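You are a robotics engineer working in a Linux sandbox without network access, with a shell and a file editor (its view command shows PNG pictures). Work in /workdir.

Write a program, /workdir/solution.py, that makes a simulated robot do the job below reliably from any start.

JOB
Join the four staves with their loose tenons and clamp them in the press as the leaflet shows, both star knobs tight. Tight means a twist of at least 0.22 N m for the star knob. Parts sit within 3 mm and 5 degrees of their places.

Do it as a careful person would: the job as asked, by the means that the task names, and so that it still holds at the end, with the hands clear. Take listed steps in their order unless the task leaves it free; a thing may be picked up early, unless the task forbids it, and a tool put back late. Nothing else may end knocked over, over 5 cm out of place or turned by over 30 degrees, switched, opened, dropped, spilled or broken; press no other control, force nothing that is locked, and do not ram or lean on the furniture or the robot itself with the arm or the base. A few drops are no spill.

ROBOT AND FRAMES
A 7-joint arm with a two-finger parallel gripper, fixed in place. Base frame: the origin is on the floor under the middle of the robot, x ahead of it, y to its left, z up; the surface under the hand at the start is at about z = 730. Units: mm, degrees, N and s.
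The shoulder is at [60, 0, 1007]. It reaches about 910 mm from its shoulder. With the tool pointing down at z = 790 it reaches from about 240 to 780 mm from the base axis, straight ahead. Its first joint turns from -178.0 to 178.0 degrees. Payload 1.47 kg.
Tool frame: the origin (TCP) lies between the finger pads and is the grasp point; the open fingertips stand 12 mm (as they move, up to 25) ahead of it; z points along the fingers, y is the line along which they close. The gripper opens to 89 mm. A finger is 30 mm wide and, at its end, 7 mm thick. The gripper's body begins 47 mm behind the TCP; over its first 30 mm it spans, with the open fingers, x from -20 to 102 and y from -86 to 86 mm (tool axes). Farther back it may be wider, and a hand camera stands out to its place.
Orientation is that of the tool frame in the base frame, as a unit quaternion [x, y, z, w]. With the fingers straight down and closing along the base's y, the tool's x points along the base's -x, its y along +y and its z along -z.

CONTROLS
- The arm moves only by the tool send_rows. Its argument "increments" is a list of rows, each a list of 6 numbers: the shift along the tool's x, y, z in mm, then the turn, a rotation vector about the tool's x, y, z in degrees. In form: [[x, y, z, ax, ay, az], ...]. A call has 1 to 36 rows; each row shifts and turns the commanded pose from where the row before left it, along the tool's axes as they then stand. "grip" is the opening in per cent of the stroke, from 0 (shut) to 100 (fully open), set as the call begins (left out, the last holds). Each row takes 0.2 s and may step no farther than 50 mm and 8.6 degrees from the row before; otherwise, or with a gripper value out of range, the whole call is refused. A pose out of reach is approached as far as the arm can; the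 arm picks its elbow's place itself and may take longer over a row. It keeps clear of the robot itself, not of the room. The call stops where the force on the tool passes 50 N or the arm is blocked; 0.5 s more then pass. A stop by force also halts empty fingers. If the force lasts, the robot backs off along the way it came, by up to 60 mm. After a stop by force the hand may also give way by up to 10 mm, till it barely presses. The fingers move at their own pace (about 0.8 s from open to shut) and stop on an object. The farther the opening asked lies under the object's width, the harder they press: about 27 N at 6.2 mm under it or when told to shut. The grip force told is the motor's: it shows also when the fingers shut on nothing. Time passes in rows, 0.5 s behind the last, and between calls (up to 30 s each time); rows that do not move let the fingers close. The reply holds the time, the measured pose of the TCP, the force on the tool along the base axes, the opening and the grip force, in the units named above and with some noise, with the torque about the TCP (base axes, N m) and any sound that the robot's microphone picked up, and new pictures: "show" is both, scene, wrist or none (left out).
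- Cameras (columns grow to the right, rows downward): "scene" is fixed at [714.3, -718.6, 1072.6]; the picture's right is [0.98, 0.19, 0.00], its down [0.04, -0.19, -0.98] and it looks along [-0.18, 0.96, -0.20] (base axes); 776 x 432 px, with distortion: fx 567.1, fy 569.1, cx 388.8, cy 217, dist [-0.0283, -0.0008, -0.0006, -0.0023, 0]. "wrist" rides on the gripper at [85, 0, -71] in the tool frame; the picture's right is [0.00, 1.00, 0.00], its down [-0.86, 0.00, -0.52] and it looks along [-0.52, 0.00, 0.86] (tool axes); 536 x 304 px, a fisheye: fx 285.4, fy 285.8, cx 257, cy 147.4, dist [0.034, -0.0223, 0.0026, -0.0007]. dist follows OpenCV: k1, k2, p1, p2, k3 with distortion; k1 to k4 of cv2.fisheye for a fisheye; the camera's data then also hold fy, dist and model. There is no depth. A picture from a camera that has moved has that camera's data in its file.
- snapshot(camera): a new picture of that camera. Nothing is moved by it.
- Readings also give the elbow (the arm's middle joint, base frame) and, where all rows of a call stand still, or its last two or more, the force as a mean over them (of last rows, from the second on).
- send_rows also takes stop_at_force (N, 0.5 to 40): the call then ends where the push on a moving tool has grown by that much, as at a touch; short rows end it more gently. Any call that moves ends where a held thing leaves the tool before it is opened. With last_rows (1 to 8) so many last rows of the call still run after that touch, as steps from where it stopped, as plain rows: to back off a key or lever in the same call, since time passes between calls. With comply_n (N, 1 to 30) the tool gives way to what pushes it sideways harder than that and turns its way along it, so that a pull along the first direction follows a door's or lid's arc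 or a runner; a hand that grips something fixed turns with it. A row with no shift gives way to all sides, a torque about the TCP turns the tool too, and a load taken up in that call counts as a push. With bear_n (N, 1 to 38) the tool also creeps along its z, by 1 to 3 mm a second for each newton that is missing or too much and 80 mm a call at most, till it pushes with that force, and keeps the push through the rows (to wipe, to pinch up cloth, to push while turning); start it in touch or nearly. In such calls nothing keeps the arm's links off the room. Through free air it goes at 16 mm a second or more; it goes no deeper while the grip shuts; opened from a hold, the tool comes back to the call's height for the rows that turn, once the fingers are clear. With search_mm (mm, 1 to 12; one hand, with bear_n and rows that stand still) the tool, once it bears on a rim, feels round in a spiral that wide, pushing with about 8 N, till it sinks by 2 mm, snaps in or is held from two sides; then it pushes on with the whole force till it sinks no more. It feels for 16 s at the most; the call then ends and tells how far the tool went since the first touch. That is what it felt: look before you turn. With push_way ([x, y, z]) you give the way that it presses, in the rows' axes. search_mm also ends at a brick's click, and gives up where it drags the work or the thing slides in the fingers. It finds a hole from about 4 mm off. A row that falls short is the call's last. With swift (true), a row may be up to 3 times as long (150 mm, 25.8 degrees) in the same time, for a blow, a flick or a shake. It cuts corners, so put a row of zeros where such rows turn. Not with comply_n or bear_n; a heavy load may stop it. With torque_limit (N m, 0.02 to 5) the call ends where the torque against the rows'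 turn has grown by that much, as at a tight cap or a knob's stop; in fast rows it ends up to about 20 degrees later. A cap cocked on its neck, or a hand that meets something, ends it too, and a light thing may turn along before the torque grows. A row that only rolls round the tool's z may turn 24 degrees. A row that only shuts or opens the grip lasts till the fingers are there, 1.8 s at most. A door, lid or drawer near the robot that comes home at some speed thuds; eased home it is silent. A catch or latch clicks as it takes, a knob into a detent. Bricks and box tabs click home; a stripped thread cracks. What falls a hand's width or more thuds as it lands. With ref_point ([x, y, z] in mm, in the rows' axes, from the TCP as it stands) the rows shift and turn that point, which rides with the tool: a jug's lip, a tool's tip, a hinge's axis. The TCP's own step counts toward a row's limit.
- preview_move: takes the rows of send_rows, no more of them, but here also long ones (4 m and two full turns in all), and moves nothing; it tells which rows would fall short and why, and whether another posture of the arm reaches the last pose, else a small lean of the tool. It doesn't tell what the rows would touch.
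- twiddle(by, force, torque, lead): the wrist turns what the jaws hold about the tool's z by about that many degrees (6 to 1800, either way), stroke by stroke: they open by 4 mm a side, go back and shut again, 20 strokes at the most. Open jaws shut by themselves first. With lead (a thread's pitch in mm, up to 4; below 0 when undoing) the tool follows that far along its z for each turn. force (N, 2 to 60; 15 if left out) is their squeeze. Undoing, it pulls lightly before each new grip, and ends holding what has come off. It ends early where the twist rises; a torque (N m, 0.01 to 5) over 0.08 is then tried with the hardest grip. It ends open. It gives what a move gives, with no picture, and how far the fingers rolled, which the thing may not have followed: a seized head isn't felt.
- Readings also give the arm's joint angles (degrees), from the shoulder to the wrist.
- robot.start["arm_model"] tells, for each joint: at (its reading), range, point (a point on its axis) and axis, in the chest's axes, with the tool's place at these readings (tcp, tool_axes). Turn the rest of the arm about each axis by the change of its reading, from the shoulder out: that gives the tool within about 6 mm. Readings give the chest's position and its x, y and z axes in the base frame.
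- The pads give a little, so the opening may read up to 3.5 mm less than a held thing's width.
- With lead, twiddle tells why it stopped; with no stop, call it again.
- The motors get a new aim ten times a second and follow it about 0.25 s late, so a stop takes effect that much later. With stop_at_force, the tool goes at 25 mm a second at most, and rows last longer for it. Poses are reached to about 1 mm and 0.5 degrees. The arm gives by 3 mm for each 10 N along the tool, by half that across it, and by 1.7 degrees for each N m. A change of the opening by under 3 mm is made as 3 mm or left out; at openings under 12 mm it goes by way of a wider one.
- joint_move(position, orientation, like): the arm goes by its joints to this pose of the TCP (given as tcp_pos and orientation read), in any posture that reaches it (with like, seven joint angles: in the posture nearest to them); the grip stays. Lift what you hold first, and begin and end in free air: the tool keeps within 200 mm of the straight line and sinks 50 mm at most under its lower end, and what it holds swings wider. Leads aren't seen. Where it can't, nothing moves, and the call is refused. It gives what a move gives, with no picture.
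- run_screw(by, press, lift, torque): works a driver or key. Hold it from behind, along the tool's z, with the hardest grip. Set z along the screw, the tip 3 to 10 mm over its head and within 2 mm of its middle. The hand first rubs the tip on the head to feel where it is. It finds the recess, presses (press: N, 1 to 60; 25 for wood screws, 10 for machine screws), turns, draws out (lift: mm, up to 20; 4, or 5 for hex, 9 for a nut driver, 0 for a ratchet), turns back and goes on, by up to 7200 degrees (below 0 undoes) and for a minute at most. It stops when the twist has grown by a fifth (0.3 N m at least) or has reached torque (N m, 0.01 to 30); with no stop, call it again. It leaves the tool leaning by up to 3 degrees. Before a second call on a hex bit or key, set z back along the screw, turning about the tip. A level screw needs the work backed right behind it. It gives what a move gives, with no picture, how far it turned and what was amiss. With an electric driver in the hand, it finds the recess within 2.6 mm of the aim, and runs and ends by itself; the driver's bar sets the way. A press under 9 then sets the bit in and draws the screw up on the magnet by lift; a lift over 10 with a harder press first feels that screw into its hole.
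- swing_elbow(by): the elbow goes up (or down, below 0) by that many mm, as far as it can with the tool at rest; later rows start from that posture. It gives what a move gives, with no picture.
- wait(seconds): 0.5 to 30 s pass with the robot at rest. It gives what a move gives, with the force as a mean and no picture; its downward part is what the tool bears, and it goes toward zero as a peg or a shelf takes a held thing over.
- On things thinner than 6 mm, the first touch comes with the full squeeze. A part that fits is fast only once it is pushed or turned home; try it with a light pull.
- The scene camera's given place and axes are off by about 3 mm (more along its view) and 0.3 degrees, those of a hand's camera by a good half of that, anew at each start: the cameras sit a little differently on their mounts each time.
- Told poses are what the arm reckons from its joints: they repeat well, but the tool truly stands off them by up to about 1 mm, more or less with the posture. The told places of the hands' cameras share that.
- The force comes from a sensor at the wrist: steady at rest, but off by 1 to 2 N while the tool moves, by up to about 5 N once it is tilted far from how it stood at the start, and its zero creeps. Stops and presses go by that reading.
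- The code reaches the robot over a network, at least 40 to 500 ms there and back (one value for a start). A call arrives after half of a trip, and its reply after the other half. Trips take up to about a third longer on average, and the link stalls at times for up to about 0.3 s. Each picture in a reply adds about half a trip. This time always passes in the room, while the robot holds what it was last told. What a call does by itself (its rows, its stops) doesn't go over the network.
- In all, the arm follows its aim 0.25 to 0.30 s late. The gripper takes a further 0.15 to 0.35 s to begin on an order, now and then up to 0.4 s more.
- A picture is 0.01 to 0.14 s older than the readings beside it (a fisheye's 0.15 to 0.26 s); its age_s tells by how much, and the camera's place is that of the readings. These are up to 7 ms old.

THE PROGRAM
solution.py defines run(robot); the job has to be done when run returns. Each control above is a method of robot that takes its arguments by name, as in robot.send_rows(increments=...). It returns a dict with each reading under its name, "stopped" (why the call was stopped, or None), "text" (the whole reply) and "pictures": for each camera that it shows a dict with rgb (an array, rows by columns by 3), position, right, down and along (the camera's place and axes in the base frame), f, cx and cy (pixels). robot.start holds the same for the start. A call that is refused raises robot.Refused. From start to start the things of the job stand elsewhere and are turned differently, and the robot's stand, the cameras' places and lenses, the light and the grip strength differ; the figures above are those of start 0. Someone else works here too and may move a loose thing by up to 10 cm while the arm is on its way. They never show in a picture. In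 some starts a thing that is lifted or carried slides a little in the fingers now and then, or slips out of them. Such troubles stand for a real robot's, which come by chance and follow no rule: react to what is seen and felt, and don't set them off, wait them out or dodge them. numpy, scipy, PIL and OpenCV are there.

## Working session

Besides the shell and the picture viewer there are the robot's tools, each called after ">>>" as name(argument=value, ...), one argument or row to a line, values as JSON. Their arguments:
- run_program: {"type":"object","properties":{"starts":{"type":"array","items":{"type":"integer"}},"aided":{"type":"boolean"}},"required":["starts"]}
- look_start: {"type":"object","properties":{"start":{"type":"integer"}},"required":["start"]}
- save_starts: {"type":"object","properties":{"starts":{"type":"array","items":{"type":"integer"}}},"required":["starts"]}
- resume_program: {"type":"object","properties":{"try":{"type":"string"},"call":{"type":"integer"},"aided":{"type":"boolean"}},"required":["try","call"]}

Start 0 reads:
time: 0.0
tcp_pos: [102.8, 415.2, 1005.6]
orientation: [0.0, 1.0, 0.0, 0.0]
ft_force: [0.0, 0.0, 0.0]
moment: [0.0, 0.0, 0.0]
opening: 88.8
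finger_force: 0.1
joint angles: [83.5, -11.3, 0.6, 122.6, 0.1, 68.7, -96.0]
elbow: [59.1, -5.9, 1304.8]
chest position: [0.1, 0.2, 1007.1]
chest axes: [[1.0, 0.0, 0.0], [0.0, 1.0, 0.0], [0.0, 0.0, 1.0]]
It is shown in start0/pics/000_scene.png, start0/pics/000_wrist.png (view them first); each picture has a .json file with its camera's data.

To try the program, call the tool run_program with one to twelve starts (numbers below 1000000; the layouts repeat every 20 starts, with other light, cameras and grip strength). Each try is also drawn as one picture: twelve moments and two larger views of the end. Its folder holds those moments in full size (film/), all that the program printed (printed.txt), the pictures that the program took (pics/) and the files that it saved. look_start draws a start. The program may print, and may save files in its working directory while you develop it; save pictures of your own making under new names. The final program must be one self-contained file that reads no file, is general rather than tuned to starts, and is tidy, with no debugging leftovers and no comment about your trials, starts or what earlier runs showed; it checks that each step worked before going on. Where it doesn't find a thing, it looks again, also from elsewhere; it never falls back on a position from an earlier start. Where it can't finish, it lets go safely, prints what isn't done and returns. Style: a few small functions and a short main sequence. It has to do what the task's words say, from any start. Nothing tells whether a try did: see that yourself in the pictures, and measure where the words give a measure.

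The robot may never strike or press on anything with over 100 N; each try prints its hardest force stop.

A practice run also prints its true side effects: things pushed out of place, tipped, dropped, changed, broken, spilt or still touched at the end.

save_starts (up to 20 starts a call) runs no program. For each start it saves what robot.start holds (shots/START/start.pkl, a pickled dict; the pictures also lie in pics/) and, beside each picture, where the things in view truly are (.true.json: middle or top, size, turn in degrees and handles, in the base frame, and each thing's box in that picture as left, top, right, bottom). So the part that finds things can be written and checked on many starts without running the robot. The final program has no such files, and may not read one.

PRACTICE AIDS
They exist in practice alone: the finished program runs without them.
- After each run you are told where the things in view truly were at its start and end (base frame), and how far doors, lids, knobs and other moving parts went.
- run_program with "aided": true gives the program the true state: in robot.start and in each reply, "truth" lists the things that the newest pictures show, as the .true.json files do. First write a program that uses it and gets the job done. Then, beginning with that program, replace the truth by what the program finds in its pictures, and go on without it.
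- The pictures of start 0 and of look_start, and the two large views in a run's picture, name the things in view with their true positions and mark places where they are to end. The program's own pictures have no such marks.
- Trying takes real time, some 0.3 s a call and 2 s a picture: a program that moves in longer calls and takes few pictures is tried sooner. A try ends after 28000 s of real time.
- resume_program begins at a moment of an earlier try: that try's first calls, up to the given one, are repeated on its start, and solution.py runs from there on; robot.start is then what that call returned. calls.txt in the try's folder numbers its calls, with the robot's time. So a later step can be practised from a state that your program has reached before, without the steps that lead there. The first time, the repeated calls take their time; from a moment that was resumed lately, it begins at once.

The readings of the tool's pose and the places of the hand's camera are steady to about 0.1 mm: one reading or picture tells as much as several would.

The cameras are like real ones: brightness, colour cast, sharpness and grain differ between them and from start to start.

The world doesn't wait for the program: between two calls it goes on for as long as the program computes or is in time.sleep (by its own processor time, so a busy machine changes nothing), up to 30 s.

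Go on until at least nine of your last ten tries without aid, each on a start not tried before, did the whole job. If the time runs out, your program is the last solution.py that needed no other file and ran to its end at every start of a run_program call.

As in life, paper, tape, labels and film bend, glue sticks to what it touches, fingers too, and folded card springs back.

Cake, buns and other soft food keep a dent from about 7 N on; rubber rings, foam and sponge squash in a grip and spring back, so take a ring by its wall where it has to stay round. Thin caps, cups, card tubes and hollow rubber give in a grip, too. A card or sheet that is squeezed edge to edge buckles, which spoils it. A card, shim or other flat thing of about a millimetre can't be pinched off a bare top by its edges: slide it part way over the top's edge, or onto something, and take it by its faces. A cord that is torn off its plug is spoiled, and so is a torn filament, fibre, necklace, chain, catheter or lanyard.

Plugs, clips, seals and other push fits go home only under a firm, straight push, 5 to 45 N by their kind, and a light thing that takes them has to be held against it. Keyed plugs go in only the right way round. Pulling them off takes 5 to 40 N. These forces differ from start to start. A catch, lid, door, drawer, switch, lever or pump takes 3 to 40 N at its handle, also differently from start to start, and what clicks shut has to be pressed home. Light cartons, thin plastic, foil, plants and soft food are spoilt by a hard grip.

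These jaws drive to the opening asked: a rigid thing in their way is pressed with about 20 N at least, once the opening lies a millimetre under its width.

```bash
cd /workdir; ls -laR . | head -50; cat start0/pics/*.json; nproc; free -g; python3 -V
```

```text
.:
total 16
drwxr-xr-x  4 agent agent 4096 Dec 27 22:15 .
drwxr-xr-x 22 root  root  4096 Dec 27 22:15 ..
drwxr-xr-x  2 agent agent 4096 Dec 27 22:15 pics
drwxr-xr-x  3 agent agent 4096 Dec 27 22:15 start0

./pics:
total 8
drwxr-xr-x 2 agent agent 4096 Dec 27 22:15 .
drwxr-xr-x 4 agent agent 4096 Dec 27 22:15 ..

./start0:
total 12
drwxr-xr-x 3 agent agent 4096 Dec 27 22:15 .
drwxr-xr-x 4 agent agent 4096 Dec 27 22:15 ..
drwxr-xr-x 2 agent agent 4096 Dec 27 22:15 pics

./start0/pics:
total 704
drwxr-xr-x 2 agent agent   4096 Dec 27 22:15 .
drwxr-xr-x 3 agent agent   4096 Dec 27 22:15 ..
-rw-r--r-- 1 agent agent    276 Jan  1  1970 000_scene.json
-rw-r--r-- 1 agent agent 451281 Jan  1  1970 000_scene.png
-rw-r--r-- 1 agent agent    268 Jan  1  1970 000_wrist.json
-rw-r--r-- 1 agent agent 247448 Jan  1  1970 000_wrist.png
{"position": [714.3, -718.6, 1072.6], "right": [0.9822, 0.188, 0.0], "down": [0.0368, -0.1921, -0.9807], "along": [-0.1844, 0.9632, -0.1956], "f": 567.1, "cx": 388.8, "cy": 217.0, "fy": 569.1, "dist": [-0.0283, -0.0008, -0.0006, -0.0023, 0], "model": "radial", "age_s": 0.123}{"position": [18.6, 414.6, 1075.6], "right": [-0.0009, 1.0, -0.0006], "down": [0.8554, 0.001, 0.5179], "along": [0.5179, -0.0001, -0.8554], "f": 285.4, "cx": 257.0, "cy": 147.4, "fy": 285.8, "dist": [0.034, -0.0223, 0.0026, -0.0007], "model": "fisheye", "age_s": 0.18}2
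               total        used        free      shared  buff/cache   available
Mem:               3           0           3           0           0           3
Swap:              0           0           0
Python 3.13.15
```

View /workdir/start0/pics/000_scene.png

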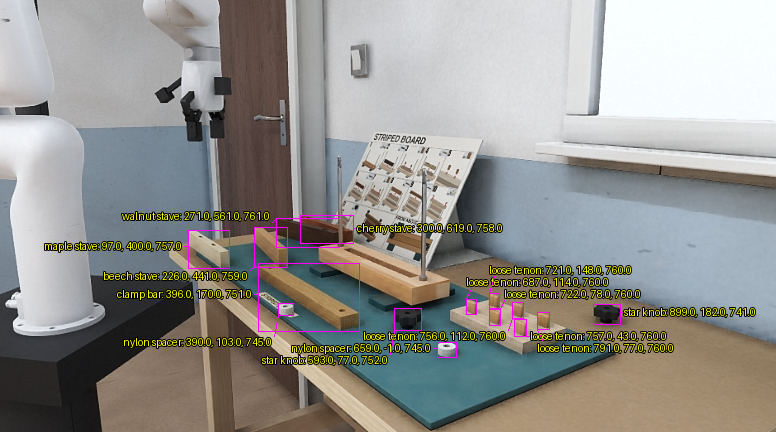

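View /workdir/start0/pics/000_wrist.png

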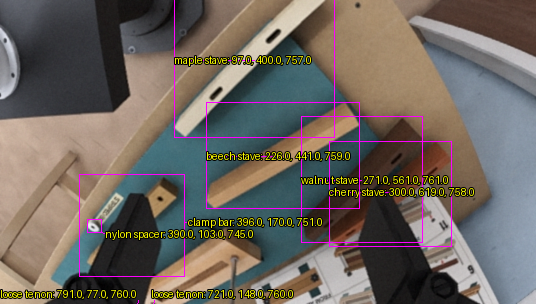

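>>> save_starts(
  starts=[0,1,2,3,4,5,6,7,8,9,10,11,12,13,14,15,16,17,18,19],
)

```text
shots/0: start.pkl, pics/000_scene.true.json, pics/000_wrist.true.json
shots/1: start.pkl, pics/000_scene.true.json, pics/000_wrist.true.json
shots/2: start.pkl, pics/000_scene.true.json, pics/000_wrist.true.json
shots/3: start.pkl, pics/000_scene.true.json, pics/000_wrist.true.json
shots/4: start.pkl, pics/000_scene.true.json, pics/000_wrist.true.json
shots/5: start.pkl, pics/000_scene.true.json, pics/000_wrist.true.json
shots/6: start.pkl, pics/000_scene.true.json, pics/000_wrist.true.json
shots/7: start.pkl, pics/000_scene.true.json, pics/000_wrist.true.json
shots/8: start.pkl, pics/000_scene.true.json, pics/000_wrist.true.json
shots/9: start.pkl, pics/000_scene.true.json, pics/000_wrist.true.json
shots/10: start.pkl, pics/000_scene.true.json, pics/000_wrist.true.json
shots/11: start.pkl, pics/000_scene.true.json, pics/000_wrist.true.json
shots/12: start.pkl, pics/000_scene.true.json, pics/000_wrist.true.json
shots/13: start.pkl, pics/000_scene.true.json, pics/000_wrist.true.json
shots/14: start.pkl, pics/000_scene.true.json, pics/000_wrist.true.json
shots/15: start.pkl, pics/000_scene.true.json, pics/000_wrist.true.json
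shots/16: start.pkl, pics/000_scene.true.json, pics/000_wrist.true.json
shots/17: start.pkl, pics/000_scene.true.json, pics/000_wrist.true.json
shots/18: start.pkl, pics/000_scene.true.json, pics/000_wrist.true.json
shots/19: start.pkl, pics/000_scene.true.json, pics/000_wrist.true.json
```

>>> look_start(
  start=1,
)

```text
time: 0.0
tcp_pos: [420.2, 24.2, 1034.7]
orientation: [0.0, 1.0, 0.0, 0.0]
ft_force: [0.0, 0.0, 0.0]
moment: [0.0, 0.0, 0.0]
opening: 88.9
finger_force: 0.1
joint angles: [78.8, -47.9, -52.8, 125.5, -36.3, 88.7, -141.6]
elbow: [62.9, -200.8, 1226.9]
chest position: [-0.0, -0.1, 1007.0]
chest axes: [[1.0, 0.0004, 0.0], [-0.0004, 1.0, 0.0], [0.0, 0.0, 1.0]]
pictures: runs/002_start1/pics/000_scene.png, runs/002_start1/pics/000_wrist.png
```

View /workdir/runs/002_start1/pics/000_scene.png

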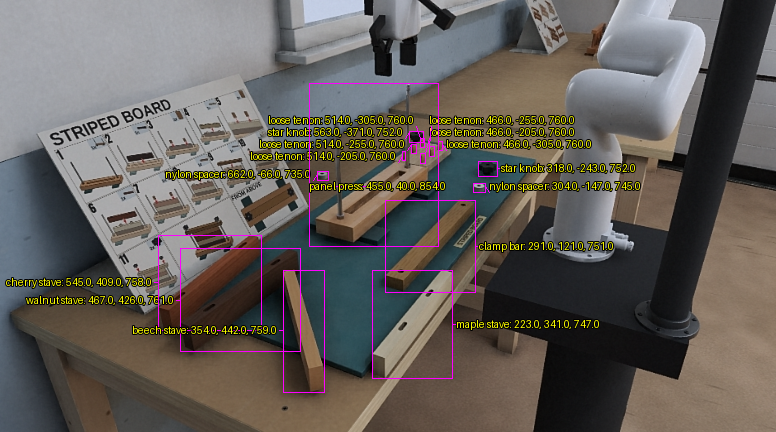

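```bash
cd /workdir; cat shots/0/pics/000_scene.true.json; echo; cat shots/0/pics/000_wrist.true.json; python3 -c "
import pickle
d=pickle.load(open('shots/0/start.pkl','rb'))
for k,v in d.items():
    if k=='pictures':
        for c,p in v.items(): print(c,{a:(b if a!='rgb' else b.shape) for a,b in p.items()})
    else: print(k,v)
"; pip list 2>/dev/null
```

```text
{"time_s": 0.0, "things": [{"name": "walnut stave", "centre": [271.0, 561.0, 761.0], "size": [228.0, 18.0, 42.0], "yaw": 146.0, "tilt": 0, "foot_top_z": [740.0, 782.0], "box": [276, 218, 339, 247]}, {"name": "loose tenon", "centre": [687.0, 114.0, 760.0], "size": [20.0, 6.0, 30.0], "yaw": -45.0, "tilt": 0, "foot_top_z": [745.0, 775.0], "box": [466, 299, 476, 314]}, {"name": "loose tenon", "centre": [722.0, 78.0, 760.0], "size": [20.0, 6.0, 30.0], "yaw": -45.0, "tilt": 0, "foot_top_z": [745.0, 775.0], "box": [489, 309, 500, 325]}, {"name": "maple stave", "centre": [97.0, 400.0, 757.0], "size": [228.0, 18.0, 34.0], "yaw": -45.0, "tilt": 0, "foot_top_z": [740.0, 774.0], "box": [188, 230, 229, 268]}, {"name": "loose tenon", "centre": [757.0, 43.0, 760.0], "size": [20.0, 6.0, 30.0], "yaw": -45.0, "tilt": 0, "foot_top_z": [745.0, 775.0], "box": [514, 319, 526, 336]}, {"name": "loose tenon", "centre": [721.0, 148.0, 760.0], "size": [20.0, 6.0, 30.0], "yaw": -45.0, "tilt": 0, "foot_top_z": [745.0, 775.0], "box": [489, 293, 499, 308]}, {"name": "cherry stave", "centre": [300.0, 619.0, 758.0], "size": [228.0, 18.0, 36.0], "yaw": 138.0, "tilt": 0, "foot_top_z": [740.0, 776.0], "box": [300, 215, 353, 243]}, {"name": "loose tenon", "centre": [756.0, 112.0, 760.0], "size": [20.0, 6.0, 30.0], "yaw": -45.0, "tilt": 0, "foot_top_z": [745.0, 775.0], "box": [512, 302, 523, 318]}, {"name": "loose tenon", "centre": [791.0, 77.0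, 760.0], "size": [20.0, 6.0, 30.0], "yaw": -45.0, "tilt": 0, "foot_top_z": [745.0, 775.0], "box": [537, 312, 549, 329]}, {"name": "beech stave", "centre": [226.0, 441.0, 759.0], "size": [228.0, 18.0, 38.0], "yaw": -54.0, "tilt": 0, "foot_top_z": [740.0, 778.0], "box": [254, 227, 287, 267]}, {"name": "clamp bar", "centre": [396.0, 170.0, 751.0], "size": [320.0, 32.0, 22.0], "yaw": -45.0, "tilt": 0, "foot_top_z": [740.0, 762.0], "box": [258, 263, 359, 331]}, {"name": "nylon spacer", "centre": [390.0, 103.0, 745.0], "size": [24.0, 23.0, 10.0], "yaw": 164.0, "tilt": 0, "foot_top_z": [740.0, 750.0], "box": [278, 303, 293, 315]}, {"name": "nylon spacer", "centre": [659.0, -1.0, 745.0], "size": [24.0, 23.0, 10.0], "yaw": -55.0, "tilt": 0, "foot_top_z": [740.0, 750.0], "box": [437, 342, 456, 357]}, {"name": "star knob", "centre": [593.0, 77.0, 752.0], "size": [42.0, 38.0, 23.0], "yaw": -168.0, "tilt": 0, "foot_top_z": [740.0, 763.0], "box": [394, 308, 421, 330]}, {"name": "star knob", "centre": [899.0, 182.0, 741.0], "size": [42.0, 38.0, 23.0], "yaw": 128.0, "tilt": 0, "foot_top_z": [730.0, 753.0], "box": [593, 304, 620, 324]}]}
{"time_s": 0.0, "things": [{"name": "walnut stave", "centre": [271.0, 561.0, 761.0], "size": [228.0, 18.0, 42.0], "yaw": 146.0, "tilt": 0, "foot_top_z": [740.0, 782.0], "box": [301, 116, 422, 242]}, {"name": "loose tenon", "centre": [687.0, 114.0, 760.0], "size": [20.0, 6.0, 30.0], "yaw": -45.0, "tilt": 0, "foot_top_z": [745.0, 775.0]}, {"name": "loose tenon", "centre": [722.0, 78.0, 760.0], "size": [20.0, 6.0, 30.0], "yaw": -45.0, "tilt": 0, "foot_top_z": [745.0, 775.0]}, {"name": "maple stave", "centre": [97.0, 400.0, 757.0], "size": [228.0, 18.0, 34.0], "yaw": -45.0, "tilt": 0, "foot_top_z": [740.0, 774.0], "box": [174, -14, 334, 137]}, {"name": "loose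 tenon", "centre": [757.0, 43.0, 760.0], "size": [20.0, 6.0, 30.0], "yaw": -45.0, "tilt": 0, "foot_top_z": [745.0, 775.0]}, {"name": "loose tenon", "centre": [721.0, 148.0, 760.0], "size": [20.0, 6.0, 30.0], "yaw": -45.0, "tilt": 0, "foot_top_z": [745.0, 775.0], "box": [151, 313, 158, 322]}, {"name": "cherry stave", "centre": [300.0, 619.0, 758.0], "size": [228.0, 18.0, 36.0], "yaw": 138.0, "tilt": 0, "foot_top_z": [740.0, 776.0], "box": [329, 141, 451, 246]}, {"name": "loose tenon", "centre": [756.0, 112.0, 760.0], "size": [20.0, 6.0, 30.0], "yaw": -45.0, "tilt": 0, "foot_top_z": [745.0, 775.0]}, {"name": "loose tenon", "centre": [791.0, 77.0, 760.0], "size": [20.0, 6.0, 30.0], "yaw": -45.0, "tilt": 0, "foot_top_z": [745.0, 775.0], "box": [134, 320, 142, 329]}, {"name": "beech stave", "centre": [226.0, 441.0, 759.0], "size": [228.0, 18.0, 38.0], "yaw": -54.0, "tilt": 0, "foot_top_z": [740.0, 778.0], "box": [206, 102, 359, 208]}, {"name": "clamp bar", "centre": [396.0, 170.0, 751.0], "size": [320.0, 32.0, 22.0], "yaw": -45.0, "tilt": 0, "foot_top_z": [740.0, 762.0], "box": [79, 174, 184, 276]}, {"name": "nylon spacer", "centre": [390.0, 103.0, 745.0], "size": [24.0, 23.0, 10.0], "yaw": 164.0, "tilt": 0, "foot_top_z": [740.0, 750.0], "box": [87, 219, 101, 232]}, {"name": "nylon spacer", "centre": [659.0, -1.0, 745.0], "size": [24.0, 23.0, 10.0], "yaw": -55.0, "tilt": 0, "foot_top_z": [740.0, 750.0]}, {"name": "star knob", "centre": [593.0, 77.0, 752.0], "size": [42.0, 38.0, 23.0], "yaw": -168.0, "tilt": 0, "foot_top_z": [740.0, 763.0]}, {"name": "star knob", "centre": [899.0, 182.0, 741.0], "size": [42.0, 38.0, 23.0], "yaw": 128.0, "tilt": 0, "foot_top_z": [730.0, 753.0]}]}stopped None
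text time: 0.0
tcp_pos: [102.8, 415.2, 1005.6]
orientation: [0.0, 1.0, 0.0, 0.0]
ft_force: [0.0, 0.0, 0.0]
moment: [0.0, 0.0, 0.0]
opening: 88.8
finger_force: 0.1
joint angles: [83.5, -11.3, 0.6, 122.6, 0.1, 68.7, -96.0]
elbow: [59.1, -5.9, 1304.8]
chest position: [0.1, 0.2, 1007.1]
chest axes: [[1.0, 0.0, 0.0], [0.0, 1.0, 0.0], [0.0, 0.0, 1.0]]
time 0.0
tcp_pos [102.8, 415.2, 1005.6]
orientation [0.0, 1.0, 0.0, 0.0]
ft_force [0.0, 0.0, 0.0]
moment [0.0, 0.0, 0.0]
opening 88.8
finger_force 0.1
joint angles [83.5, -11.3, 0.6, 122.6, 0.1, 68.7, -96.0]
elbow [59.1, -5.9, 1304.8]
chest position [0.1, 0.2, 1007.1]
chest axes [[1.0, 0.0, 0.0], [0.0, 1.0, 0.0], [0.0, 0.0, 1.0]]
scene {'position': array([ 714.3, -718.6, 1072.6]), 'right': array([0.9822, 0.188 , 0.    ]), 'down': array([ 0.0368, -0.1921, -0.9807]), 'along': array([-0.1844,  0.9632, -0.1956]), 'f': 567.1, 'cx': 388.8, 'cy': 217.0, 'fy': 569.1, 'dist': array([-0.0283, -0.0008, -0.0006, -0.0023,  0.    ]), 'model': 'radial', 'age_s': 0.123, 'rgb': (432, 776, 3)}
wrist {'position': array([  18.6,  414.6, 1075.6]), 'right': array([-9.e-04,  1.e+00, -6.e-04]), 'down': array([0.8554, 0.001 , 0.5179]), 'along': array([ 5.179e-01, -1.000e-04, -8.554e-01]), 'f': 285.4, 'cx': 257.0, 'cy': 147.4, 'fy': 285.8, 'dist': array([ 0.034 , -0.0223,  0.0026, -0.0007]), 'model': 'fisheye', 'age_s': 0.18, 'rgb': (304, 536, 3)}
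arm_model {'at': [83.48, -11.28, 0.61, 122.61, 0.11, 68.67, -96.01], 'range': [[-175.0, 175.0], [-116.0, 118.0], [-175.0, 175.0], [-3.0, 181.0], [-175.0, 175.0], [-95.0, 178.0], [-175.0, 175.0]], 'point': [[60.0, 0.0, 0.0], [60.0, 0.0, 0.0], [53.5, -57.0, 287.3], [58.8, -5.8, 297.6], [94.7, 339.6, 245.2], [94.7, 339.6, 245.2], [102.7, 415.2, 148.2]], 'axis': [[0.0, 0.0, 1.0], [-0.9935, 0.1136, 0.0], [-0.0222, -0.1944, 0.9807], [-0.9947, 0.1033, -0.0021], [0.0969, 0.9264, -0.3637], [-0.9946, 0.1039, -0.0004], [0.0004, -0.0001, -1.0]], 'slides': [False, False, False, False, False, False, False], 'tcp': [102.7, 415.2, -1.6], 'tool_axes': [[-1.0, -0.0008, -0.0003], [-0.0008, 1.0, -0.0001], [0.0004, -0.0001, -1.0]]}
```

```bash
cd /workdir; mkdir -p tmp; cat > tmp/mont.py <<'E'
import pickle, numpy as np, cv2, json
for g in range(4):
    ims=[]
    for s in range(g*5,g*5+5):
        d=pickle.load(open(f'shots/{s}/start.pkl','rb'))
        a=d['pictures']['scene']['rgb']; b=d['pictures']['wrist']['rgb']
        im=np.zeros((432,776+536,3),np.uint8); im[:,:776]=a; im[:304,776:]=b
        cv2.putText(im,str(s),(800,400),0,2,(255,255,0),3)
        ims.append(im)
    cv2.imwrite(f'tmp/m{g}.png',np.vstack(ims)[:,:,::-1])
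for s in range(20):
    d=pickle.load(open(f'shots/{s}/start.pkl','rb'))
    print('---',s,d['tcp_pos'],d['orientation'],d['joint angles'],d['pictures']['scene']['position'],d['chest position'])
    T={}
    for c in ['scene','wrist']:
        for t in json.load(open(f'shots/{s}/pics/000_{c}.true.json'))['things']:
            T[(t['name'],tuple(t['centre']))]=t
    for k in sorted(T):
        t=T[k]
        if t['name']=='loose tenon' and s>1: continue
        print('  ',t['name'],t['centre'],t['size'],t['yaw'],t['tilt'],t['foot_top_z'],{a:b for a,b in t.items() if a not in('name','centre','size','yaw','tilt','foot_top_z','box')} or '')
E
python3 tmp/mont.py
```

```text
--- 0 [102.8, 415.2, 1005.6] [0.0, 1.0, 0.0, 0.0] [83.5, -11.3, 0.6, 122.6, 0.1, 68.7, -96.0] [ 714.3 -718.6 1072.6] [0.1, 0.2, 1007.1]
   beech stave [226.0, 441.0, 759.0] [228.0, 18.0, 38.0] -54.0 0 [740.0, 778.0] 
   cherry stave [300.0, 619.0, 758.0] [228.0, 18.0, 36.0] 138.0 0 [740.0, 776.0] 
   clamp bar [396.0, 170.0, 751.0] [320.0, 32.0, 22.0] -45.0 0 [740.0, 762.0] 
   loose tenon [687.0, 114.0, 760.0] [20.0, 6.0, 30.0] -45.0 0 [745.0, 775.0] 
   loose tenon [721.0, 148.0, 760.0] [20.0, 6.0, 30.0] -45.0 0 [745.0, 775.0] 
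   loose tenon [722.0, 78.0, 760.0] [20.0, 6.0, 30.0] -45.0 0 [745.0, 775.0] 
   loose tenon [756.0, 112.0, 760.0] [20.0, 6.0, 30.0] -45.0 0 [745.0, 775.0] 
   loose tenon [757.0, 43.0, 760.0] [20.0, 6.0, 30.0] -45.0 0 [745.0, 775.0] 
   loose tenon [791.0, 77.0, 760.0] [20.0, 6.0, 30.0] -45.0 0 [745.0, 775.0] 
   maple stave [97.0, 400.0, 757.0] [228.0, 18.0, 34.0] -45.0 0 [740.0, 774.0] 
   nylon spacer [390.0, 103.0, 745.0] [24.0, 23.0, 10.0] 164.0 0 [740.0, 750.0] 
   nylon spacer [659.0, -1.0, 745.0] [24.0, 23.0, 10.0] -55.0 0 [740.0, 750.0] 
   star knob [593.0, 77.0, 752.0] [42.0, 38.0, 23.0] -168.0 0 [740.0, 763.0] 
   star knob [899.0, 182.0, 741.0] [42.0, 38.0, 23.0] 128.0 0 [730.0, 753.0] 
   walnut stave [271.0, 561.0, 761.0] [228.0, 18.0, 42.0] 146.0 0 [740.0, 782.0] 
--- 1 [420.2, 24.2, 1034.7] [0.0, 1.0, 0.0, 0.0] [78.8, -47.9, -52.8, 125.5, -36.3, 88.7, -141.6] [ -53.8  947.7 1253.2] [-0.0, -0.1, 1007.0]
   beech stave [354.0, 442.0, 759.0] [228.0, 18.0, 38.0] 135.0 0 [740.0, 778.0] 
   cherry stave [545.0, 409.0, 758.0] [228.0, 18.0, 36.0] 97.0 0 [740.0, 776.0] 
   clamp bar [291.0, 121.0, 751.0] [320.0, 32.0, 22.0] 90.0 0 [740.0, 762.0] 
   loose tenon [466.0, -305.0, 760.0] [20.0, 6.0, 30.0] -90.0 0 [745.0, 775.0] 
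   loose tenon [466.0, -255.0, 760.0] [20.0, 6.0, 30.0] -90.0 0 [745.0, 775.0] 
   loose tenon [466.0, -205.0, 760.0] [20.0, 6.0, 30.0] -90.0 0 [745.0, 775.0] 
   loose tenon [514.0, -305.0, 760.0] [20.0, 6.0, 30.0] -90.0 0 [745.0, 775.0] 
   loose tenon [514.0, -255.0, 760.0] [20.0, 6.0, 30.0] -90.0 0 [745.0, 775.0] 
   loose tenon [514.0, -205.0, 760.0] [20.0, 6.0, 30.0] -90.0 0 [745.0, 775.0] 
   maple stave [223.0, 341.0, 747.0] [228.0, 18.0, 34.0] 90.0 0 [730.0, 764.0] 
   nylon spacer [304.0, -147.0, 745.0] [24.0, 23.0, 10.0] 39.0 0 [740.0, 750.0] 
   nylon spacer [662.0, -66.0, 735.0] [24.0, 23.0, 10.0] 155.0 0 [730.0, 740.0] 
   panel press [455.0, 40.0, 854.0] [320.0, 150.0, 227.0] -90.0 0 [740.0, 967.0] 
   star knob [318.0, -243.0, 752.0] [42.0, 38.0, 23.0] 26.0 0 [740.0, 763.0] 
   star knob [563.0, -371.0, 752.0] [42.0, 38.0, 23.0] -100.0 0 [740.0, 763.0] 
   walnut stave [467.0, 426.0, 761.0] [228.0, 18.0, 42.0] -93.0 0 [740.0, 782.0] 
--- 2 [198.0, 326.2, 995.7] [-0.001, 1.0, 0.0, 0.0] [68.1, -23.5, -0.9, 135.1, -0.4, 68.4, -112.6] [ 735.9 -684.2 1093.9] [-0.1, -0.1, 1007.0]
   beech stave [169.0, 510.0, 759.0] [228.0, 18.0, 38.0] 127.0 0 [740.0, 778.0] 
   cherry stave [297.0, 573.0, 758.0] [228.0, 18.0, 36.0] -45.0 0 [740.0, 776.0] 
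   clamp bar [361.0, 205.0, 751.0] [320.0, 32.0, 22.0] -45.0 0 [740.0, 762.0] 
   maple stave [97.0, 409.0, 757.0] [228.0, 18.0, 34.0] -27.0 0 [740.0, 774.0] 
   nylon spacer [629.0, 315.0, 745.0] [24.0, 23.0, 10.0] -167.0 0 [740.0, 750.0] 
   nylon spacer [688.0, -4.0, 745.0] [24.0, 23.0, 10.0] -45.0 0 [740.0, 750.0] 
   star knob [631.0, -116.0, 752.0] [42.0, 38.0, 23.0] 83.0 0 [740.0, 763.0] 
   star knob [800.0, 48.0, 752.0] [42.0, 38.0, 23.0] -103.0 0 [740.0, 763.0] 
   striped board parts board [435.0, 279.0, 735.0] [860.0, 330.0, 10.0] -45.0 0 [730.0, 740.0] 
   walnut stave [244.0, 520.0, 761.0] [228.0, 18.0, 42.0] -45.0 0 [740.0, 782.0] 
--- 3 [463.1, -14.7, 1008.4] [0.003, 1.0, 0.002, 0.002] [69.6, -32.7, -59.0, 123.5, -28.3, 76.3, -157.4] [-131.9 1006.3 1062.9] [-0.0, 0.0, 1007.0]
   beech stave [304.0, 488.0, 759.0] [228.0, 18.0, 38.0] 88.0 0 [740.0, 778.0] 
   cherry stave [560.0, 531.0, 758.0] [228.0, 18.0, 36.0] 101.0 0 [740.0, 776.0] 
   clamp bar [350.0, 190.0, 751.0] [320.0, 32.0, 22.0] -90.0 0 [740.0, 762.0] 
   maple stave [480.0, 387.0, 757.0] [228.0, 18.0, 34.0] 1.0 0 [740.0, 774.0] 
   nylon spacer [277.0, -3.0, 735.0] [24.0, 23.0, 10.0] -45.0 0 [730.0, 740.0] 
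   nylon spacer [788.0, -37.0, 735.0] [24.0, 23.0, 10.0] -16.0 0 [730.0, 740.0] 
   star knob [277.0, 89.0, 744.0] [42.0, 38.0, 23.0] -140.0 44 [717.0, 771.0] 
   star knob [445.0, -20.0, 752.0] [42.0, 38.0, 23.0] 3.0 0 [740.0, 763.0] 
   tenon block [540.0, -105.0, 749.0] [150.0, 90.0, 17.0] -90.0 0 [740.0, 757.0] 
   walnut stave [456.0, 529.0, 761.0] [228.0, 18.0, 42.0] 90.0 0 [740.0, 782.0] 
--- 4 [300.4, 348.5, 1052.3] [0.0, 1.0, 0.0, 0.0] [54.7, -10.9, 0.6, 114.5, 0.1, 76.3, -124.7] [ 824.  -520.2 1245.7] [0.0, 0.1, 1007.0]
   beech stave [197.0, 531.0, 759.0] [228.0, 18.0, 38.0] -31.0 0 [740.0, 778.0] 
   cherry stave [332.0, 608.0, 758.0] [228.0, 18.0, 36.0] -45.0 0 [740.0, 776.0] 
   clamp bar [396.0, 240.0, 751.0] [320.0, 32.0, 22.0] -45.0 0 [740.0, 762.0] 
   maple stave [130.0, 447.0, 757.0] [228.0, 18.0, 34.0] 121.0 0 [740.0, 774.0] 
   nylon spacer [542.0, 49.0, 745.0] [24.0, 23.0, 10.0] 35.0 0 [740.0, 750.0] 
   nylon spacer [721.0, -18.0, 745.0] [24.0, 23.0, 10.0] -66.0 0 [740.0, 750.0] 
   panel press [506.0, 350.0, 854.0] [320.0, 150.0, 227.0] -45.0 0 [740.0, 967.0] 
   star knob [402.0, 136.0, 742.0] [42.0, 38.0, 23.0] -157.0 2 [729.0, 754.0] 
   star knob [734.0, 49.0, 752.0] [42.0, 38.0, 23.0] 7.0 0 [740.0, 763.0] 
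   walnut stave [279.0, 555.0, 761.0] [228.0, 18.0, 42.0] -45.0 0 [740.0, 782.0] 
--- 5 [248.5, 386.1, 1070.8] [0.0, 1.0, 0.0, 0.002] [63.0, -9.7, 0.9, 110.3, 0.0, 79.3, -116.1] [-173.4  822.4 1297.6] [-0.1, -0.1, 1007.0]
   beech stave [365.0, 345.0, 759.0] [228.0, 18.0, 38.0] -90.0 0 [740.0, 778.0] 
   cherry stave [423.0, 408.0, 758.0] [228.0, 18.0, 36.0] -78.0 0 [740.0, 776.0] 
   clamp bar [293.0, -8.0, 751.0] [320.0, 32.0, 22.0] 102.0 0 [740.0, 762.0] 
   maple stave [249.0, 371.0, 757.0] [228.0, 18.0, 34.0] -83.0 0 [740.0, 774.0] 
   nylon spacer [417.0, -279.0, 745.0] [24.0, 23.0, 10.0] -161.0 0 [740.0, 750.0] 
   nylon spacer [676.0, -286.0, 735.0] [24.0, 23.0, 10.0] -124.0 0 [730.0, 740.0] 
   star knob [268.0, -219.0, 752.0] [42.0, 38.0, 23.0] 117.0 0 [740.0, 763.0] 
   star knob [322.0, -361.0, 752.0] [42.0, 38.0, 23.0] -67.0 0 [740.0, 763.0] 
   walnut stave [552.0, 370.0, 761.0] [228.0, 18.0, 42.0] 88.0 0 [740.0, 782.0] 
--- 6 [400.0, -176.8, 1061.8] [0.0, 1.0, 0.0, 0.0] [-38.5, -18.9, 9.3, 120.2, 3.1, 78.5, 149.6] [-141.6  782.7 1156.7] [0.1, 0.0, 1007.0]
   beech stave [415.0, 245.0, 759.0] [228.0, 18.0, 38.0] -90.0 0 [740.0, 778.0] 
   cherry stave [555.0, 301.0, 758.0] [228.0, 18.0, 36.0] 84.0 0 [740.0, 776.0] 
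   clamp bar [350.0, -60.0, 751.0] [320.0, 32.0, 22.0] -90.0 0 [740.0, 762.0] 
   maple stave [308.0, 259.0, 757.0] [228.0, 18.0, 34.0] 103.0 0 [740.0, 774.0] 
   nylon spacer [275.0, -159.0, 735.0] [24.0, 23.0, 10.0] -102.0 0 [730.0, 740.0] 
   nylon spacer [708.0, -345.0, 735.0] [24.0, 23.0, 10.0] 31.0 0 [730.0, 740.0] 
   panel press [505.0, -60.0, 854.0] [320.0, 150.0, 227.0] -90.0 0 [740.0, 967.0] 
   star knob [395.0, -263.0, 752.0] [42.0, 38.0, 23.0] -179.0 0 [740.0, 763.0] 
   star knob [428.0, -348.0, 752.0] [42.0, 38.0, 23.0] -55.0 0 [740.0, 763.0] 
   walnut stave [490.0, 245.0, 761.0] [228.0, 18.0, 42.0] -90.0 0 [740.0, 782.0] 
--- 7 [532.6, -37.6, 1028.7] [0.0, 1.0, 0.0, 0.001] [-109.6, -51.4, 73.3, 104.0, 48.6, 93.8, 139.0] [  67.3 -653.1 1132. ] [0.1, -0.0, 1006.8]
   beech stave [401.0, 520.0, 759.0] [228.0, 18.0, 38.0] 116.0 0 [740.0, 778.0] 
   cherry stave [533.0, 451.0, 758.0] [228.0, 18.0, 36.0] -94.0 0 [740.0, 776.0] 
   clamp bar [315.0, 86.0, 751.0] [320.0, 32.0, 22.0] 95.0 0 [740.0, 762.0] 
   maple stave [308.0, 456.0, 757.0] [228.0, 18.0, 34.0] 97.0 0 [740.0, 774.0] 
   nylon spacer [404.0, -130.0, 745.0] [24.0, 23.0, 10.0] 116.0 0 [740.0, 750.0] 
   nylon spacer [687.0, 15.0, 735.0] [24.0, 23.0, 10.0] 111.0 0 [730.0, 740.0] 
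   star knob [226.0, -85.0, 744.0] [42.0, 38.0, 23.0] 89.0 45 [717.0, 772.0] 
   star knob [333.0, -217.0, 752.0] [42.0, 38.0, 23.0] 39.0 0 [740.0, 763.0] 
   tenon block [490.0, -155.0, 749.0] [150.0, 90.0, 17.0] -90.0 0 [740.0, 757.0] 
   walnut stave [256.0, 236.0, 761.0] [228.0, 18.0, 42.0] 91.0 0 [740.0, 782.0] 
--- 8 [-5.4, 437.3, 1075.5] [0.001, 1.0, -0.001, 0.0] [97.6, -7.1, 0.9, 106.9, 0.1, 80.3, -81.5] [ 507.6 -631.8 1263.4] [-0.1, -0.2, 1007.2]
   beech stave [207.0, 456.0, 759.0] [228.0, 18.0, 38.0] -33.0 0 [740.0, 778.0] 
   cherry stave [224.0, 614.0, 758.0] [228.0, 18.0, 36.0] -51.0 0 [740.0, 776.0] 
   clamp bar [361.0, 205.0, 751.0] [320.0, 32.0, 22.0] -45.0 0 [740.0, 762.0] 
   maple stave [138.0, 414.0, 757.0] [228.0, 18.0, 34.0] -45.0 0 [740.0, 774.0] 
   nylon spacer [627.0, 374.0, 735.0] [24.0, 23.0, 10.0] 2.0 0 [730.0, 740.0] 
   nylon spacer [665.0, -78.0, 745.0] [24.0, 23.0, 10.0] 153.0 0 [740.0, 750.0] 
   star knob [566.0, 25.0, 752.0] [42.0, 38.0, 23.0] 72.0 0 [740.0, 763.0] 
   star knob [571.0, 122.0, 752.0] [42.0, 38.0, 23.0] -106.0 0 [740.0, 763.0] 
   walnut stave [244.0, 520.0, 761.0] [228.0, 18.0, 42.0] -45.0 0 [740.0, 782.0] 
--- 9 [180.3, 330.6, 1085.7] [0.001, 1.0, 0.0, -0.001] [69.1, -24.5, 0.7, 121.2, 0.4, 83.3, -110.3] [ 552.9 -684.5 1242.9] [-0.1, 0.1, 1007.0]
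   beech stave [205.0, 361.0, 759.0] [228.0, 18.0, 38.0] 138.0 0 [740.0, 778.0] 
   cherry stave [325.0, 561.0, 758.0] [228.0, 18.0, 36.0] 164.0 0 [740.0, 776.0] 
   clamp bar [396.0, 240.0, 751.0] [320.0, 32.0, 22.0] -45.0 0 [740.0, 762.0] 
   maple stave [173.0, 449.0, 757.0] [228.0, 18.0, 34.0] -45.0 0 [740.0, 774.0] 
   nylon spacer [653.0, 73.0, 745.0] [24.0, 23.0, 10.0] -42.0 0 [740.0, 750.0] 
   nylon spacer [659.0, -31.0, 745.0] [24.0, 23.0, 10.0] -104.0 0 [740.0, 750.0] 
   star knob [311.0, 249.0, 752.0] [42.0, 38.0, 23.0] 126.0 0 [740.0, 763.0] 
   star knob [750.0, 33.0, 752.0] [42.0, 38.0, 23.0] 39.0 0 [740.0, 763.0] 
   walnut stave [438.0, 576.0, 761.0] [228.0, 18.0, 42.0] -43.0 0 [740.0, 782.0] 
--- 10 [370.5, 127.1, 1098.3] [-0.001, 1.0, 0.0, 0.0] [66.4, -33.8, -31.1, 120.6, -16.7, 89.2, -140.0] [ -69.8  661.2 1282.1] [0.0, 0.1, 1007.0]
   beech stave [415.0, 145.0, 759.0] [228.0, 18.0, 38.0] -90.0 0 [740.0, 778.0] 
   cherry stave [565.0, 145.0, 758.0] [228.0, 18.0, 36.0] -90.0 0 [740.0, 776.0] 
   clamp bar [350.0, -160.0, 751.0] [320.0, 32.0, 22.0] -90.0 0 [740.0, 762.0] 
   maple stave [608.0, 20.0, 757.0] [228.0, 18.0, 34.0] -93.0 0 [740.0, 774.0] 
   nylon spacer [283.0, -257.0, 741.0] [24.0, 23.0, 10.0] -136.0 38 [727.0, 755.0] 
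   nylon spacer [393.0, -522.0, 745.0] [24.0, 23.0, 10.0] -162.0 0 [740.0, 750.0] 
   star knob [338.0, -476.0, 752.0] [42.0, 38.0, 23.0] 35.0 0 [740.0, 763.0] 
   star knob [684.0, -491.0, 741.0] [42.0, 38.0, 23.0] 57.0 0 [730.0, 753.0] 
   walnut stave [455.0, 224.0, 761.0] [228.0, 18.0, 42.0] -90.0 0 [740.0, 782.0] 
--- 11 [436.2, -155.2, 1076.9] [-0.001, 1.0, -0.001, 0.0] [-42.4, -14.7, 17.3, 113.4, 4.3, 80.6, 153.5] [-150.6  862.7 1078. ] [0.0, -0.0, 1007.1]
   beech stave [405.0, 333.0, 759.0] [228.0, 18.0, 38.0] -81.0 0 [740.0, 778.0] 
   cherry stave [565.0, 245.0, 758.0] [228.0, 18.0, 36.0] -90.0 0 [740.0, 776.0] 
   clamp bar [312.0, -288.0, 751.0] [320.0, 32.0, 22.0] 102.0 0 [740.0, 762.0] 
   maple stave [315.0, 275.0, 757.0] [228.0, 18.0, 34.0] -90.0 0 [740.0, 774.0] 
   nylon spacer [443.0, -249.0, 745.0] [24.0, 23.0, 10.0] 71.0 0 [740.0, 750.0] 
   nylon spacer [463.0, -293.0, 745.0] [24.0, 23.0, 10.0] -91.0 0 [740.0, 750.0] 
   panel press [505.0, -60.0, 854.0] [320.0, 150.0, 227.0] -90.0 0 [740.0, 967.0] 
   star knob [421.0, -458.0, 752.0] [42.0, 38.0, 23.0] -60.0 0 [740.0, 763.0] 
   star knob [731.0, -465.0, 741.0] [42.0, 38.0, 23.0] 92.0 0 [730.0, 753.0] 
   walnut stave [467.0, 227.0, 761.0] [228.0, 18.0, 42.0] -93.0 0 [740.0, 782.0] 
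--- 12 [308.4, 362.0, 1014.1] [-0.001, 1.0, 0.001, 0.001] [54.9, -7.5, 0.6, 117.4, 0.1, 70.0, -124.6] [ -285.3 -1140.8  1331.5] [0.1, 0.1, 1007.1]
   beech stave [415.0, 195.0, 759.0] [228.0, 18.0, 38.0] -90.0 0 [740.0, 778.0] 
   cherry stave [579.0, 267.0, 758.0] [228.0, 18.0, 36.0] 88.0 0 [740.0, 776.0] 
   clamp bar [350.0, -110.0, 751.0] [320.0, 32.0, 22.0] -90.0 0 [740.0, 762.0] 
   maple stave [328.0, 178.0, 757.0] [228.0, 18.0, 34.0] -64.0 0 [740.0, 774.0] 
   nylon spacer [572.0, -515.0, 745.0] [24.0, 23.0, 10.0] 41.0 0 [740.0, 750.0] 
   nylon spacer [690.0, -325.0, 735.0] [24.0, 23.0, 10.0] 26.0 0 [730.0, 740.0] 
   star knob [292.0, -247.0, 752.0] [42.0, 38.0, 23.0] 45.0 0 [740.0, 763.0] 
   star knob [452.0, -399.0, 752.0] [42.0, 38.0, 23.0] -46.0 0 [740.0, 763.0] 
   walnut stave [490.0, 195.0, 761.0] [228.0, 18.0, 42.0] -90.0 0 [740.0, 782.0] 
--- 13 [426.5, 149.0, 1021.7] [0.0, 1.0, 0.001, 0.0] [76.6, -24.5, -46.2, 123.7, -18.0, 74.5, -141.9] [-958.6  473.1 1394.5] [0.0, 0.0, 1006.9]
   beech stave [120.0, 537.0, 759.0] [228.0, 18.0, 38.0] -45.0 0 [740.0, 778.0] 
   cherry stave [226.0, 643.0, 758.0] [228.0, 18.0, 36.0] -45.0 0 [740.0, 776.0] 
   clamp bar [290.0, 276.0, 751.0] [320.0, 32.0, 22.0] -45.0 0 [740.0, 762.0] 
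   maple stave [19.0, 477.0, 757.0] [228.0, 18.0, 34.0] 141.0 0 [740.0, 774.0] 
   nylon spacer [435.0, 148.0, 745.0] [24.0, 23.0, 10.0] 180.0 0 [740.0, 750.0] 
   nylon spacer [687.0, 86.0, 745.0] [24.0, 23.0, 10.0] 24.0 0 [740.0, 750.0] 
   star knob [244.0, 213.0, 744.0] [42.0, 38.0, 23.0] -45.0 45 [723.0, 766.0] 
   star knob [552.0, 24.0, 752.0] [42.0, 38.0, 23.0] -131.0 0 [740.0, 763.0] 
   tenon block [633.0, 202.0, 749.0] [150.0, 90.0, 17.0] -45.0 0 [740.0, 757.0] 
   walnut stave [173.0, 590.0, 761.0] [228.0, 18.0, 42.0] -45.0 0 [740.0, 782.0] 
--- 14 [357.3, 100.7, 1100.8] [-0.001, 1.0, 0.0, 0.0] [62.5, -38.0, -29.2, 123.0, -17.5, 91.2, -141.7] [-248.1  661.6 1311.9] [-0.0, -0.0, 1007.1]
   beech stave [413.0, 348.0, 759.0] [228.0, 18.0, 38.0] -89.0 0 [740.0, 778.0] 
   cherry stave [547.0, 310.0, 758.0] [228.0, 18.0, 36.0] 78.0 0 [740.0, 776.0] 
   clamp bar [365.0, -35.0, 751.0] [320.0, 32.0, 22.0] -91.0 0 [740.0, 762.0] 
   maple stave [340.0, 295.0, 757.0] [228.0, 18.0, 34.0] -90.0 0 [740.0, 774.0] 
   nylon spacer [273.0, 30.0, 735.0] [24.0, 23.0, 10.0] -132.0 0 [730.0, 740.0] 
   nylon spacer [548.0, -422.0, 745.0] [24.0, 23.0, 10.0] -2.0 0 [740.0, 750.0] 
   panel press [505.0, -10.0, 854.0] [320.0, 150.0, 227.0] -90.0 0 [740.0, 967.0] 
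   star knob [388.0, -232.0, 752.0] [42.0, 38.0, 23.0] 97.0 0 [740.0, 763.0] 
   star knob [436.0, -338.0, 752.0] [42.0, 38.0, 23.0] -28.0 0 [740.0, 763.0] 
   walnut stave [490.0, 295.0, 761.0] [228.0, 18.0, 42.0] -90.0 0 [740.0, 782.0] 
--- 15 [460.2, 98.1, 1034.6] [0.0, 1.0, -0.001, 0.0] [91.5, -34.8, -61.1, 117.6, -30.3, 82.1, -140.0] [ 690.9 -610.8 1188.3] [-0.0, 0.1, 1007.0]
   beech stave [208.0, 570.0, 759.0] [228.0, 18.0, 38.0] -49.0 0 [740.0, 778.0] 
   cherry stave [259.0, 709.0, 758.0] [228.0, 18.0, 36.0] 141.0 0 [740.0, 776.0] 
   clamp bar [375.0, 267.0, 751.0] [320.0, 32.0, 22.0] -52.0 0 [740.0, 762.0] 
   maple stave [76.0, 519.0, 757.0] [228.0, 18.0, 34.0] -71.0 0 [740.0, 774.0] 
   nylon spacer [573.0, -41.0, 735.0] [24.0, 23.0, 10.0] 152.0 0 [730.0, 740.0] 
   nylon spacer [783.0, 111.0, 745.0] [24.0, 23.0, 10.0] -92.0 0 [740.0, 750.0] 
   star knob [546.0, 59.0, 752.0] [42.0, 38.0, 23.0] 23.0 0 [740.0, 763.0] 
   star knob [845.0, 194.0, 744.0] [42.0, 38.0, 23.0] 130.0 39 [719.0, 769.0] 
   tenon block [704.0, 202.0, 749.0] [150.0, 90.0, 17.0] -45.0 0 [740.0, 757.0] 
   walnut stave [244.0, 590.0, 761.0] [228.0, 18.0, 42.0] -45.0 0 [740.0, 782.0] 
--- 16 [313.9, 289.6, 1038.1] [0.0, 1.0, 0.0, 0.0] [47.3, -18.2, 1.3, 123.7, 0.4, 74.5, -131.6] [ 807.7 -858.8 1432.3] [-0.0, 0.0, 1006.8]
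   beech stave [101.0, 383.0, 759.0] [228.0, 18.0, 38.0] 126.0 0 [740.0, 778.0] 
   cherry stave [83.0, 556.0, 758.0] [228.0, 18.0, 36.0] -29.0 0 [740.0, 776.0] 
   clamp bar [325.0, 240.0, 751.0] [320.0, 32.0, 22.0] -45.0 0 [740.0, 762.0] 
   maple stave [103.0, 449.0, 757.0] [228.0, 18.0, 34.0] -45.0 0 [740.0, 774.0] 
   nylon spacer [345.0, 139.0, 745.0] [24.0, 23.0, 10.0] -116.0 0 [740.0, 750.0] 
   nylon spacer [645.0, -16.0, 745.0] [24.0, 23.0, 10.0] -16.0 0 [740.0, 750.0] 
   panel press [435.0, 350.0, 854.0] [320.0, 150.0, 227.0] -45.0 0 [740.0, 967.0] 
   star knob [588.0, -94.0, 752.0] [42.0, 38.0, 23.0] -170.0 0 [740.0, 763.0] 
   star knob [698.0, 20.0, 752.0] [42.0, 38.0, 23.0] -64.0 0 [740.0, 763.0] 
   walnut stave [209.0, 555.0, 761.0] [228.0, 18.0, 42.0] -45.0 0 [740.0, 782.0] 
--- 17 [338.3, 143.0, 1013.3] [0.0, 1.0, -0.001, 0.0] [60.2, -36.9, -25.9, 138.4, -15.7, 76.2, -137.2] [ 380.8 -657.  1283.4] [-0.1, 0.0, 1006.9]
   beech stave [174.0, 461.0, 759.0] [228.0, 18.0, 38.0] 132.0 0 [740.0, 778.0] 
   cherry stave [262.0, 608.0, 758.0] [228.0, 18.0, 36.0] -45.0 0 [740.0, 776.0] 
   clamp bar [340.0, 224.0, 751.0] [320.0, 32.0, 22.0] -29.0 0 [740.0, 762.0] 
   maple stave [103.0, 449.0, 757.0] [228.0, 18.0, 34.0] -45.0 0 [740.0, 774.0] 
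   nylon spacer [601.0, 250.0, 745.0] [24.0, 23.0, 10.0] 65.0 0 [740.0, 750.0] 
   nylon spacer [644.0, -16.0, 745.0] [24.0, 23.0, 10.0] -42.0 0 [740.0, 750.0] 
   star knob [486.0, 93.0, 752.0] [42.0, 38.0, 23.0] 35.0 0 [740.0, 763.0] 
   star knob [703.0, 41.0, 752.0] [42.0, 38.0, 23.0] 140.0 0 [740.0, 763.0] 
   striped board parts board [400.0, 315.0, 735.0] [860.0, 330.0, 10.0] -45.0 0 [730.0, 740.0] 
   walnut stave [209.0, 555.0, 761.0] [228.0, 18.0, 42.0] -45.0 0 [740.0, 782.0] 
--- 18 [182.1, 492.4, 995.2] [0.0, 1.0, 0.0, 0.0] [75.6, 6.1, 0.5, 104.9, -0.1, 69.0, -103.9] [-519.6  391.4 1327.7] [-0.1, -0.1, 1007.0]
   beech stave [191.0, 467.0, 759.0] [228.0, 18.0, 38.0] -45.0 0 [740.0, 778.0] 
   cherry stave [307.0, 607.0, 758.0] [228.0, 18.0, 36.0] 132.0 0 [740.0, 776.0] 
   clamp bar [361.0, 205.0, 751.0] [320.0, 32.0, 22.0] -45.0 0 [740.0, 762.0] 
   maple stave [138.0, 414.0, 757.0] [228.0, 18.0, 34.0] -45.0 0 [740.0, 774.0] 
   nylon spacer [507.0, -42.0, 741.0] [24.0, 23.0, 10.0] -44.0 90 [726.0, 756.0] 
   nylon spacer [814.0, 87.0, 745.0] [24.0, 23.0, 10.0] -14.0 0 [740.0, 750.0] 
   star knob [327.0, 158.0, 752.0] [42.0, 38.0, 23.0] -104.0 0 [740.0, 763.0] 
   star knob [655.0, 1.0, 752.0] [42.0, 38.0, 23.0] -98.0 0 [740.0, 763.0] 
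   striped board leaflet [428.0, 684.0, 863.0] [420.0, 193.0, 265.0] -46.0 0 [730.0, 995.0] 
   walnut stave [244.0, 520.0, 761.0] [228.0, 18.0, 42.0] -45.0 0 [740.0, 782.0] 
--- 19 [62.5, 504.3, 995.5] [0.0, 1.0, 0.0, 0.0] [89.0, 5.6, 0.8, 105.5, -0.1, 68.9, -90.2] [ 688.4 -633.9 1235.7] [-0.1, -0.0, 1007.0]
   beech stave [262.0, 467.0, 759.0] [228.0, 18.0, 38.0] -45.0 0 [740.0, 778.0] 
   cherry stave [318.0, 591.0, 758.0] [228.0, 18.0, 36.0] 125.0 0 [740.0, 776.0] 
   clamp bar [431.0, 205.0, 751.0] [320.0, 32.0, 22.0] -45.0 0 [740.0, 762.0] 
   maple stave [144.0, 450.0, 757.0] [228.0, 18.0, 34.0] 113.0 0 [740.0, 774.0] 
   nylon spacer [651.0, -123.0, 735.0] [24.0, 23.0, 10.0] -175.0 0 [730.0, 740.0] 
   nylon spacer [894.0, 210.0, 735.0] [24.0, 23.0, 10.0] 10.0 0 [730.0, 740.0] 
   star knob [657.0, 56.0, 752.0] [42.0, 38.0, 23.0] 82.0 0 [740.0, 763.0] 
   star knob [774.0, -58.0, 752.0] [42.0, 38.0, 23.0] 163.0 0 [740.0, 763.0] 
   walnut stave [315.0, 520.0, 761.0] [228.0, 18.0, 42.0] -45.0 0 [740.0, 782.0] 
```

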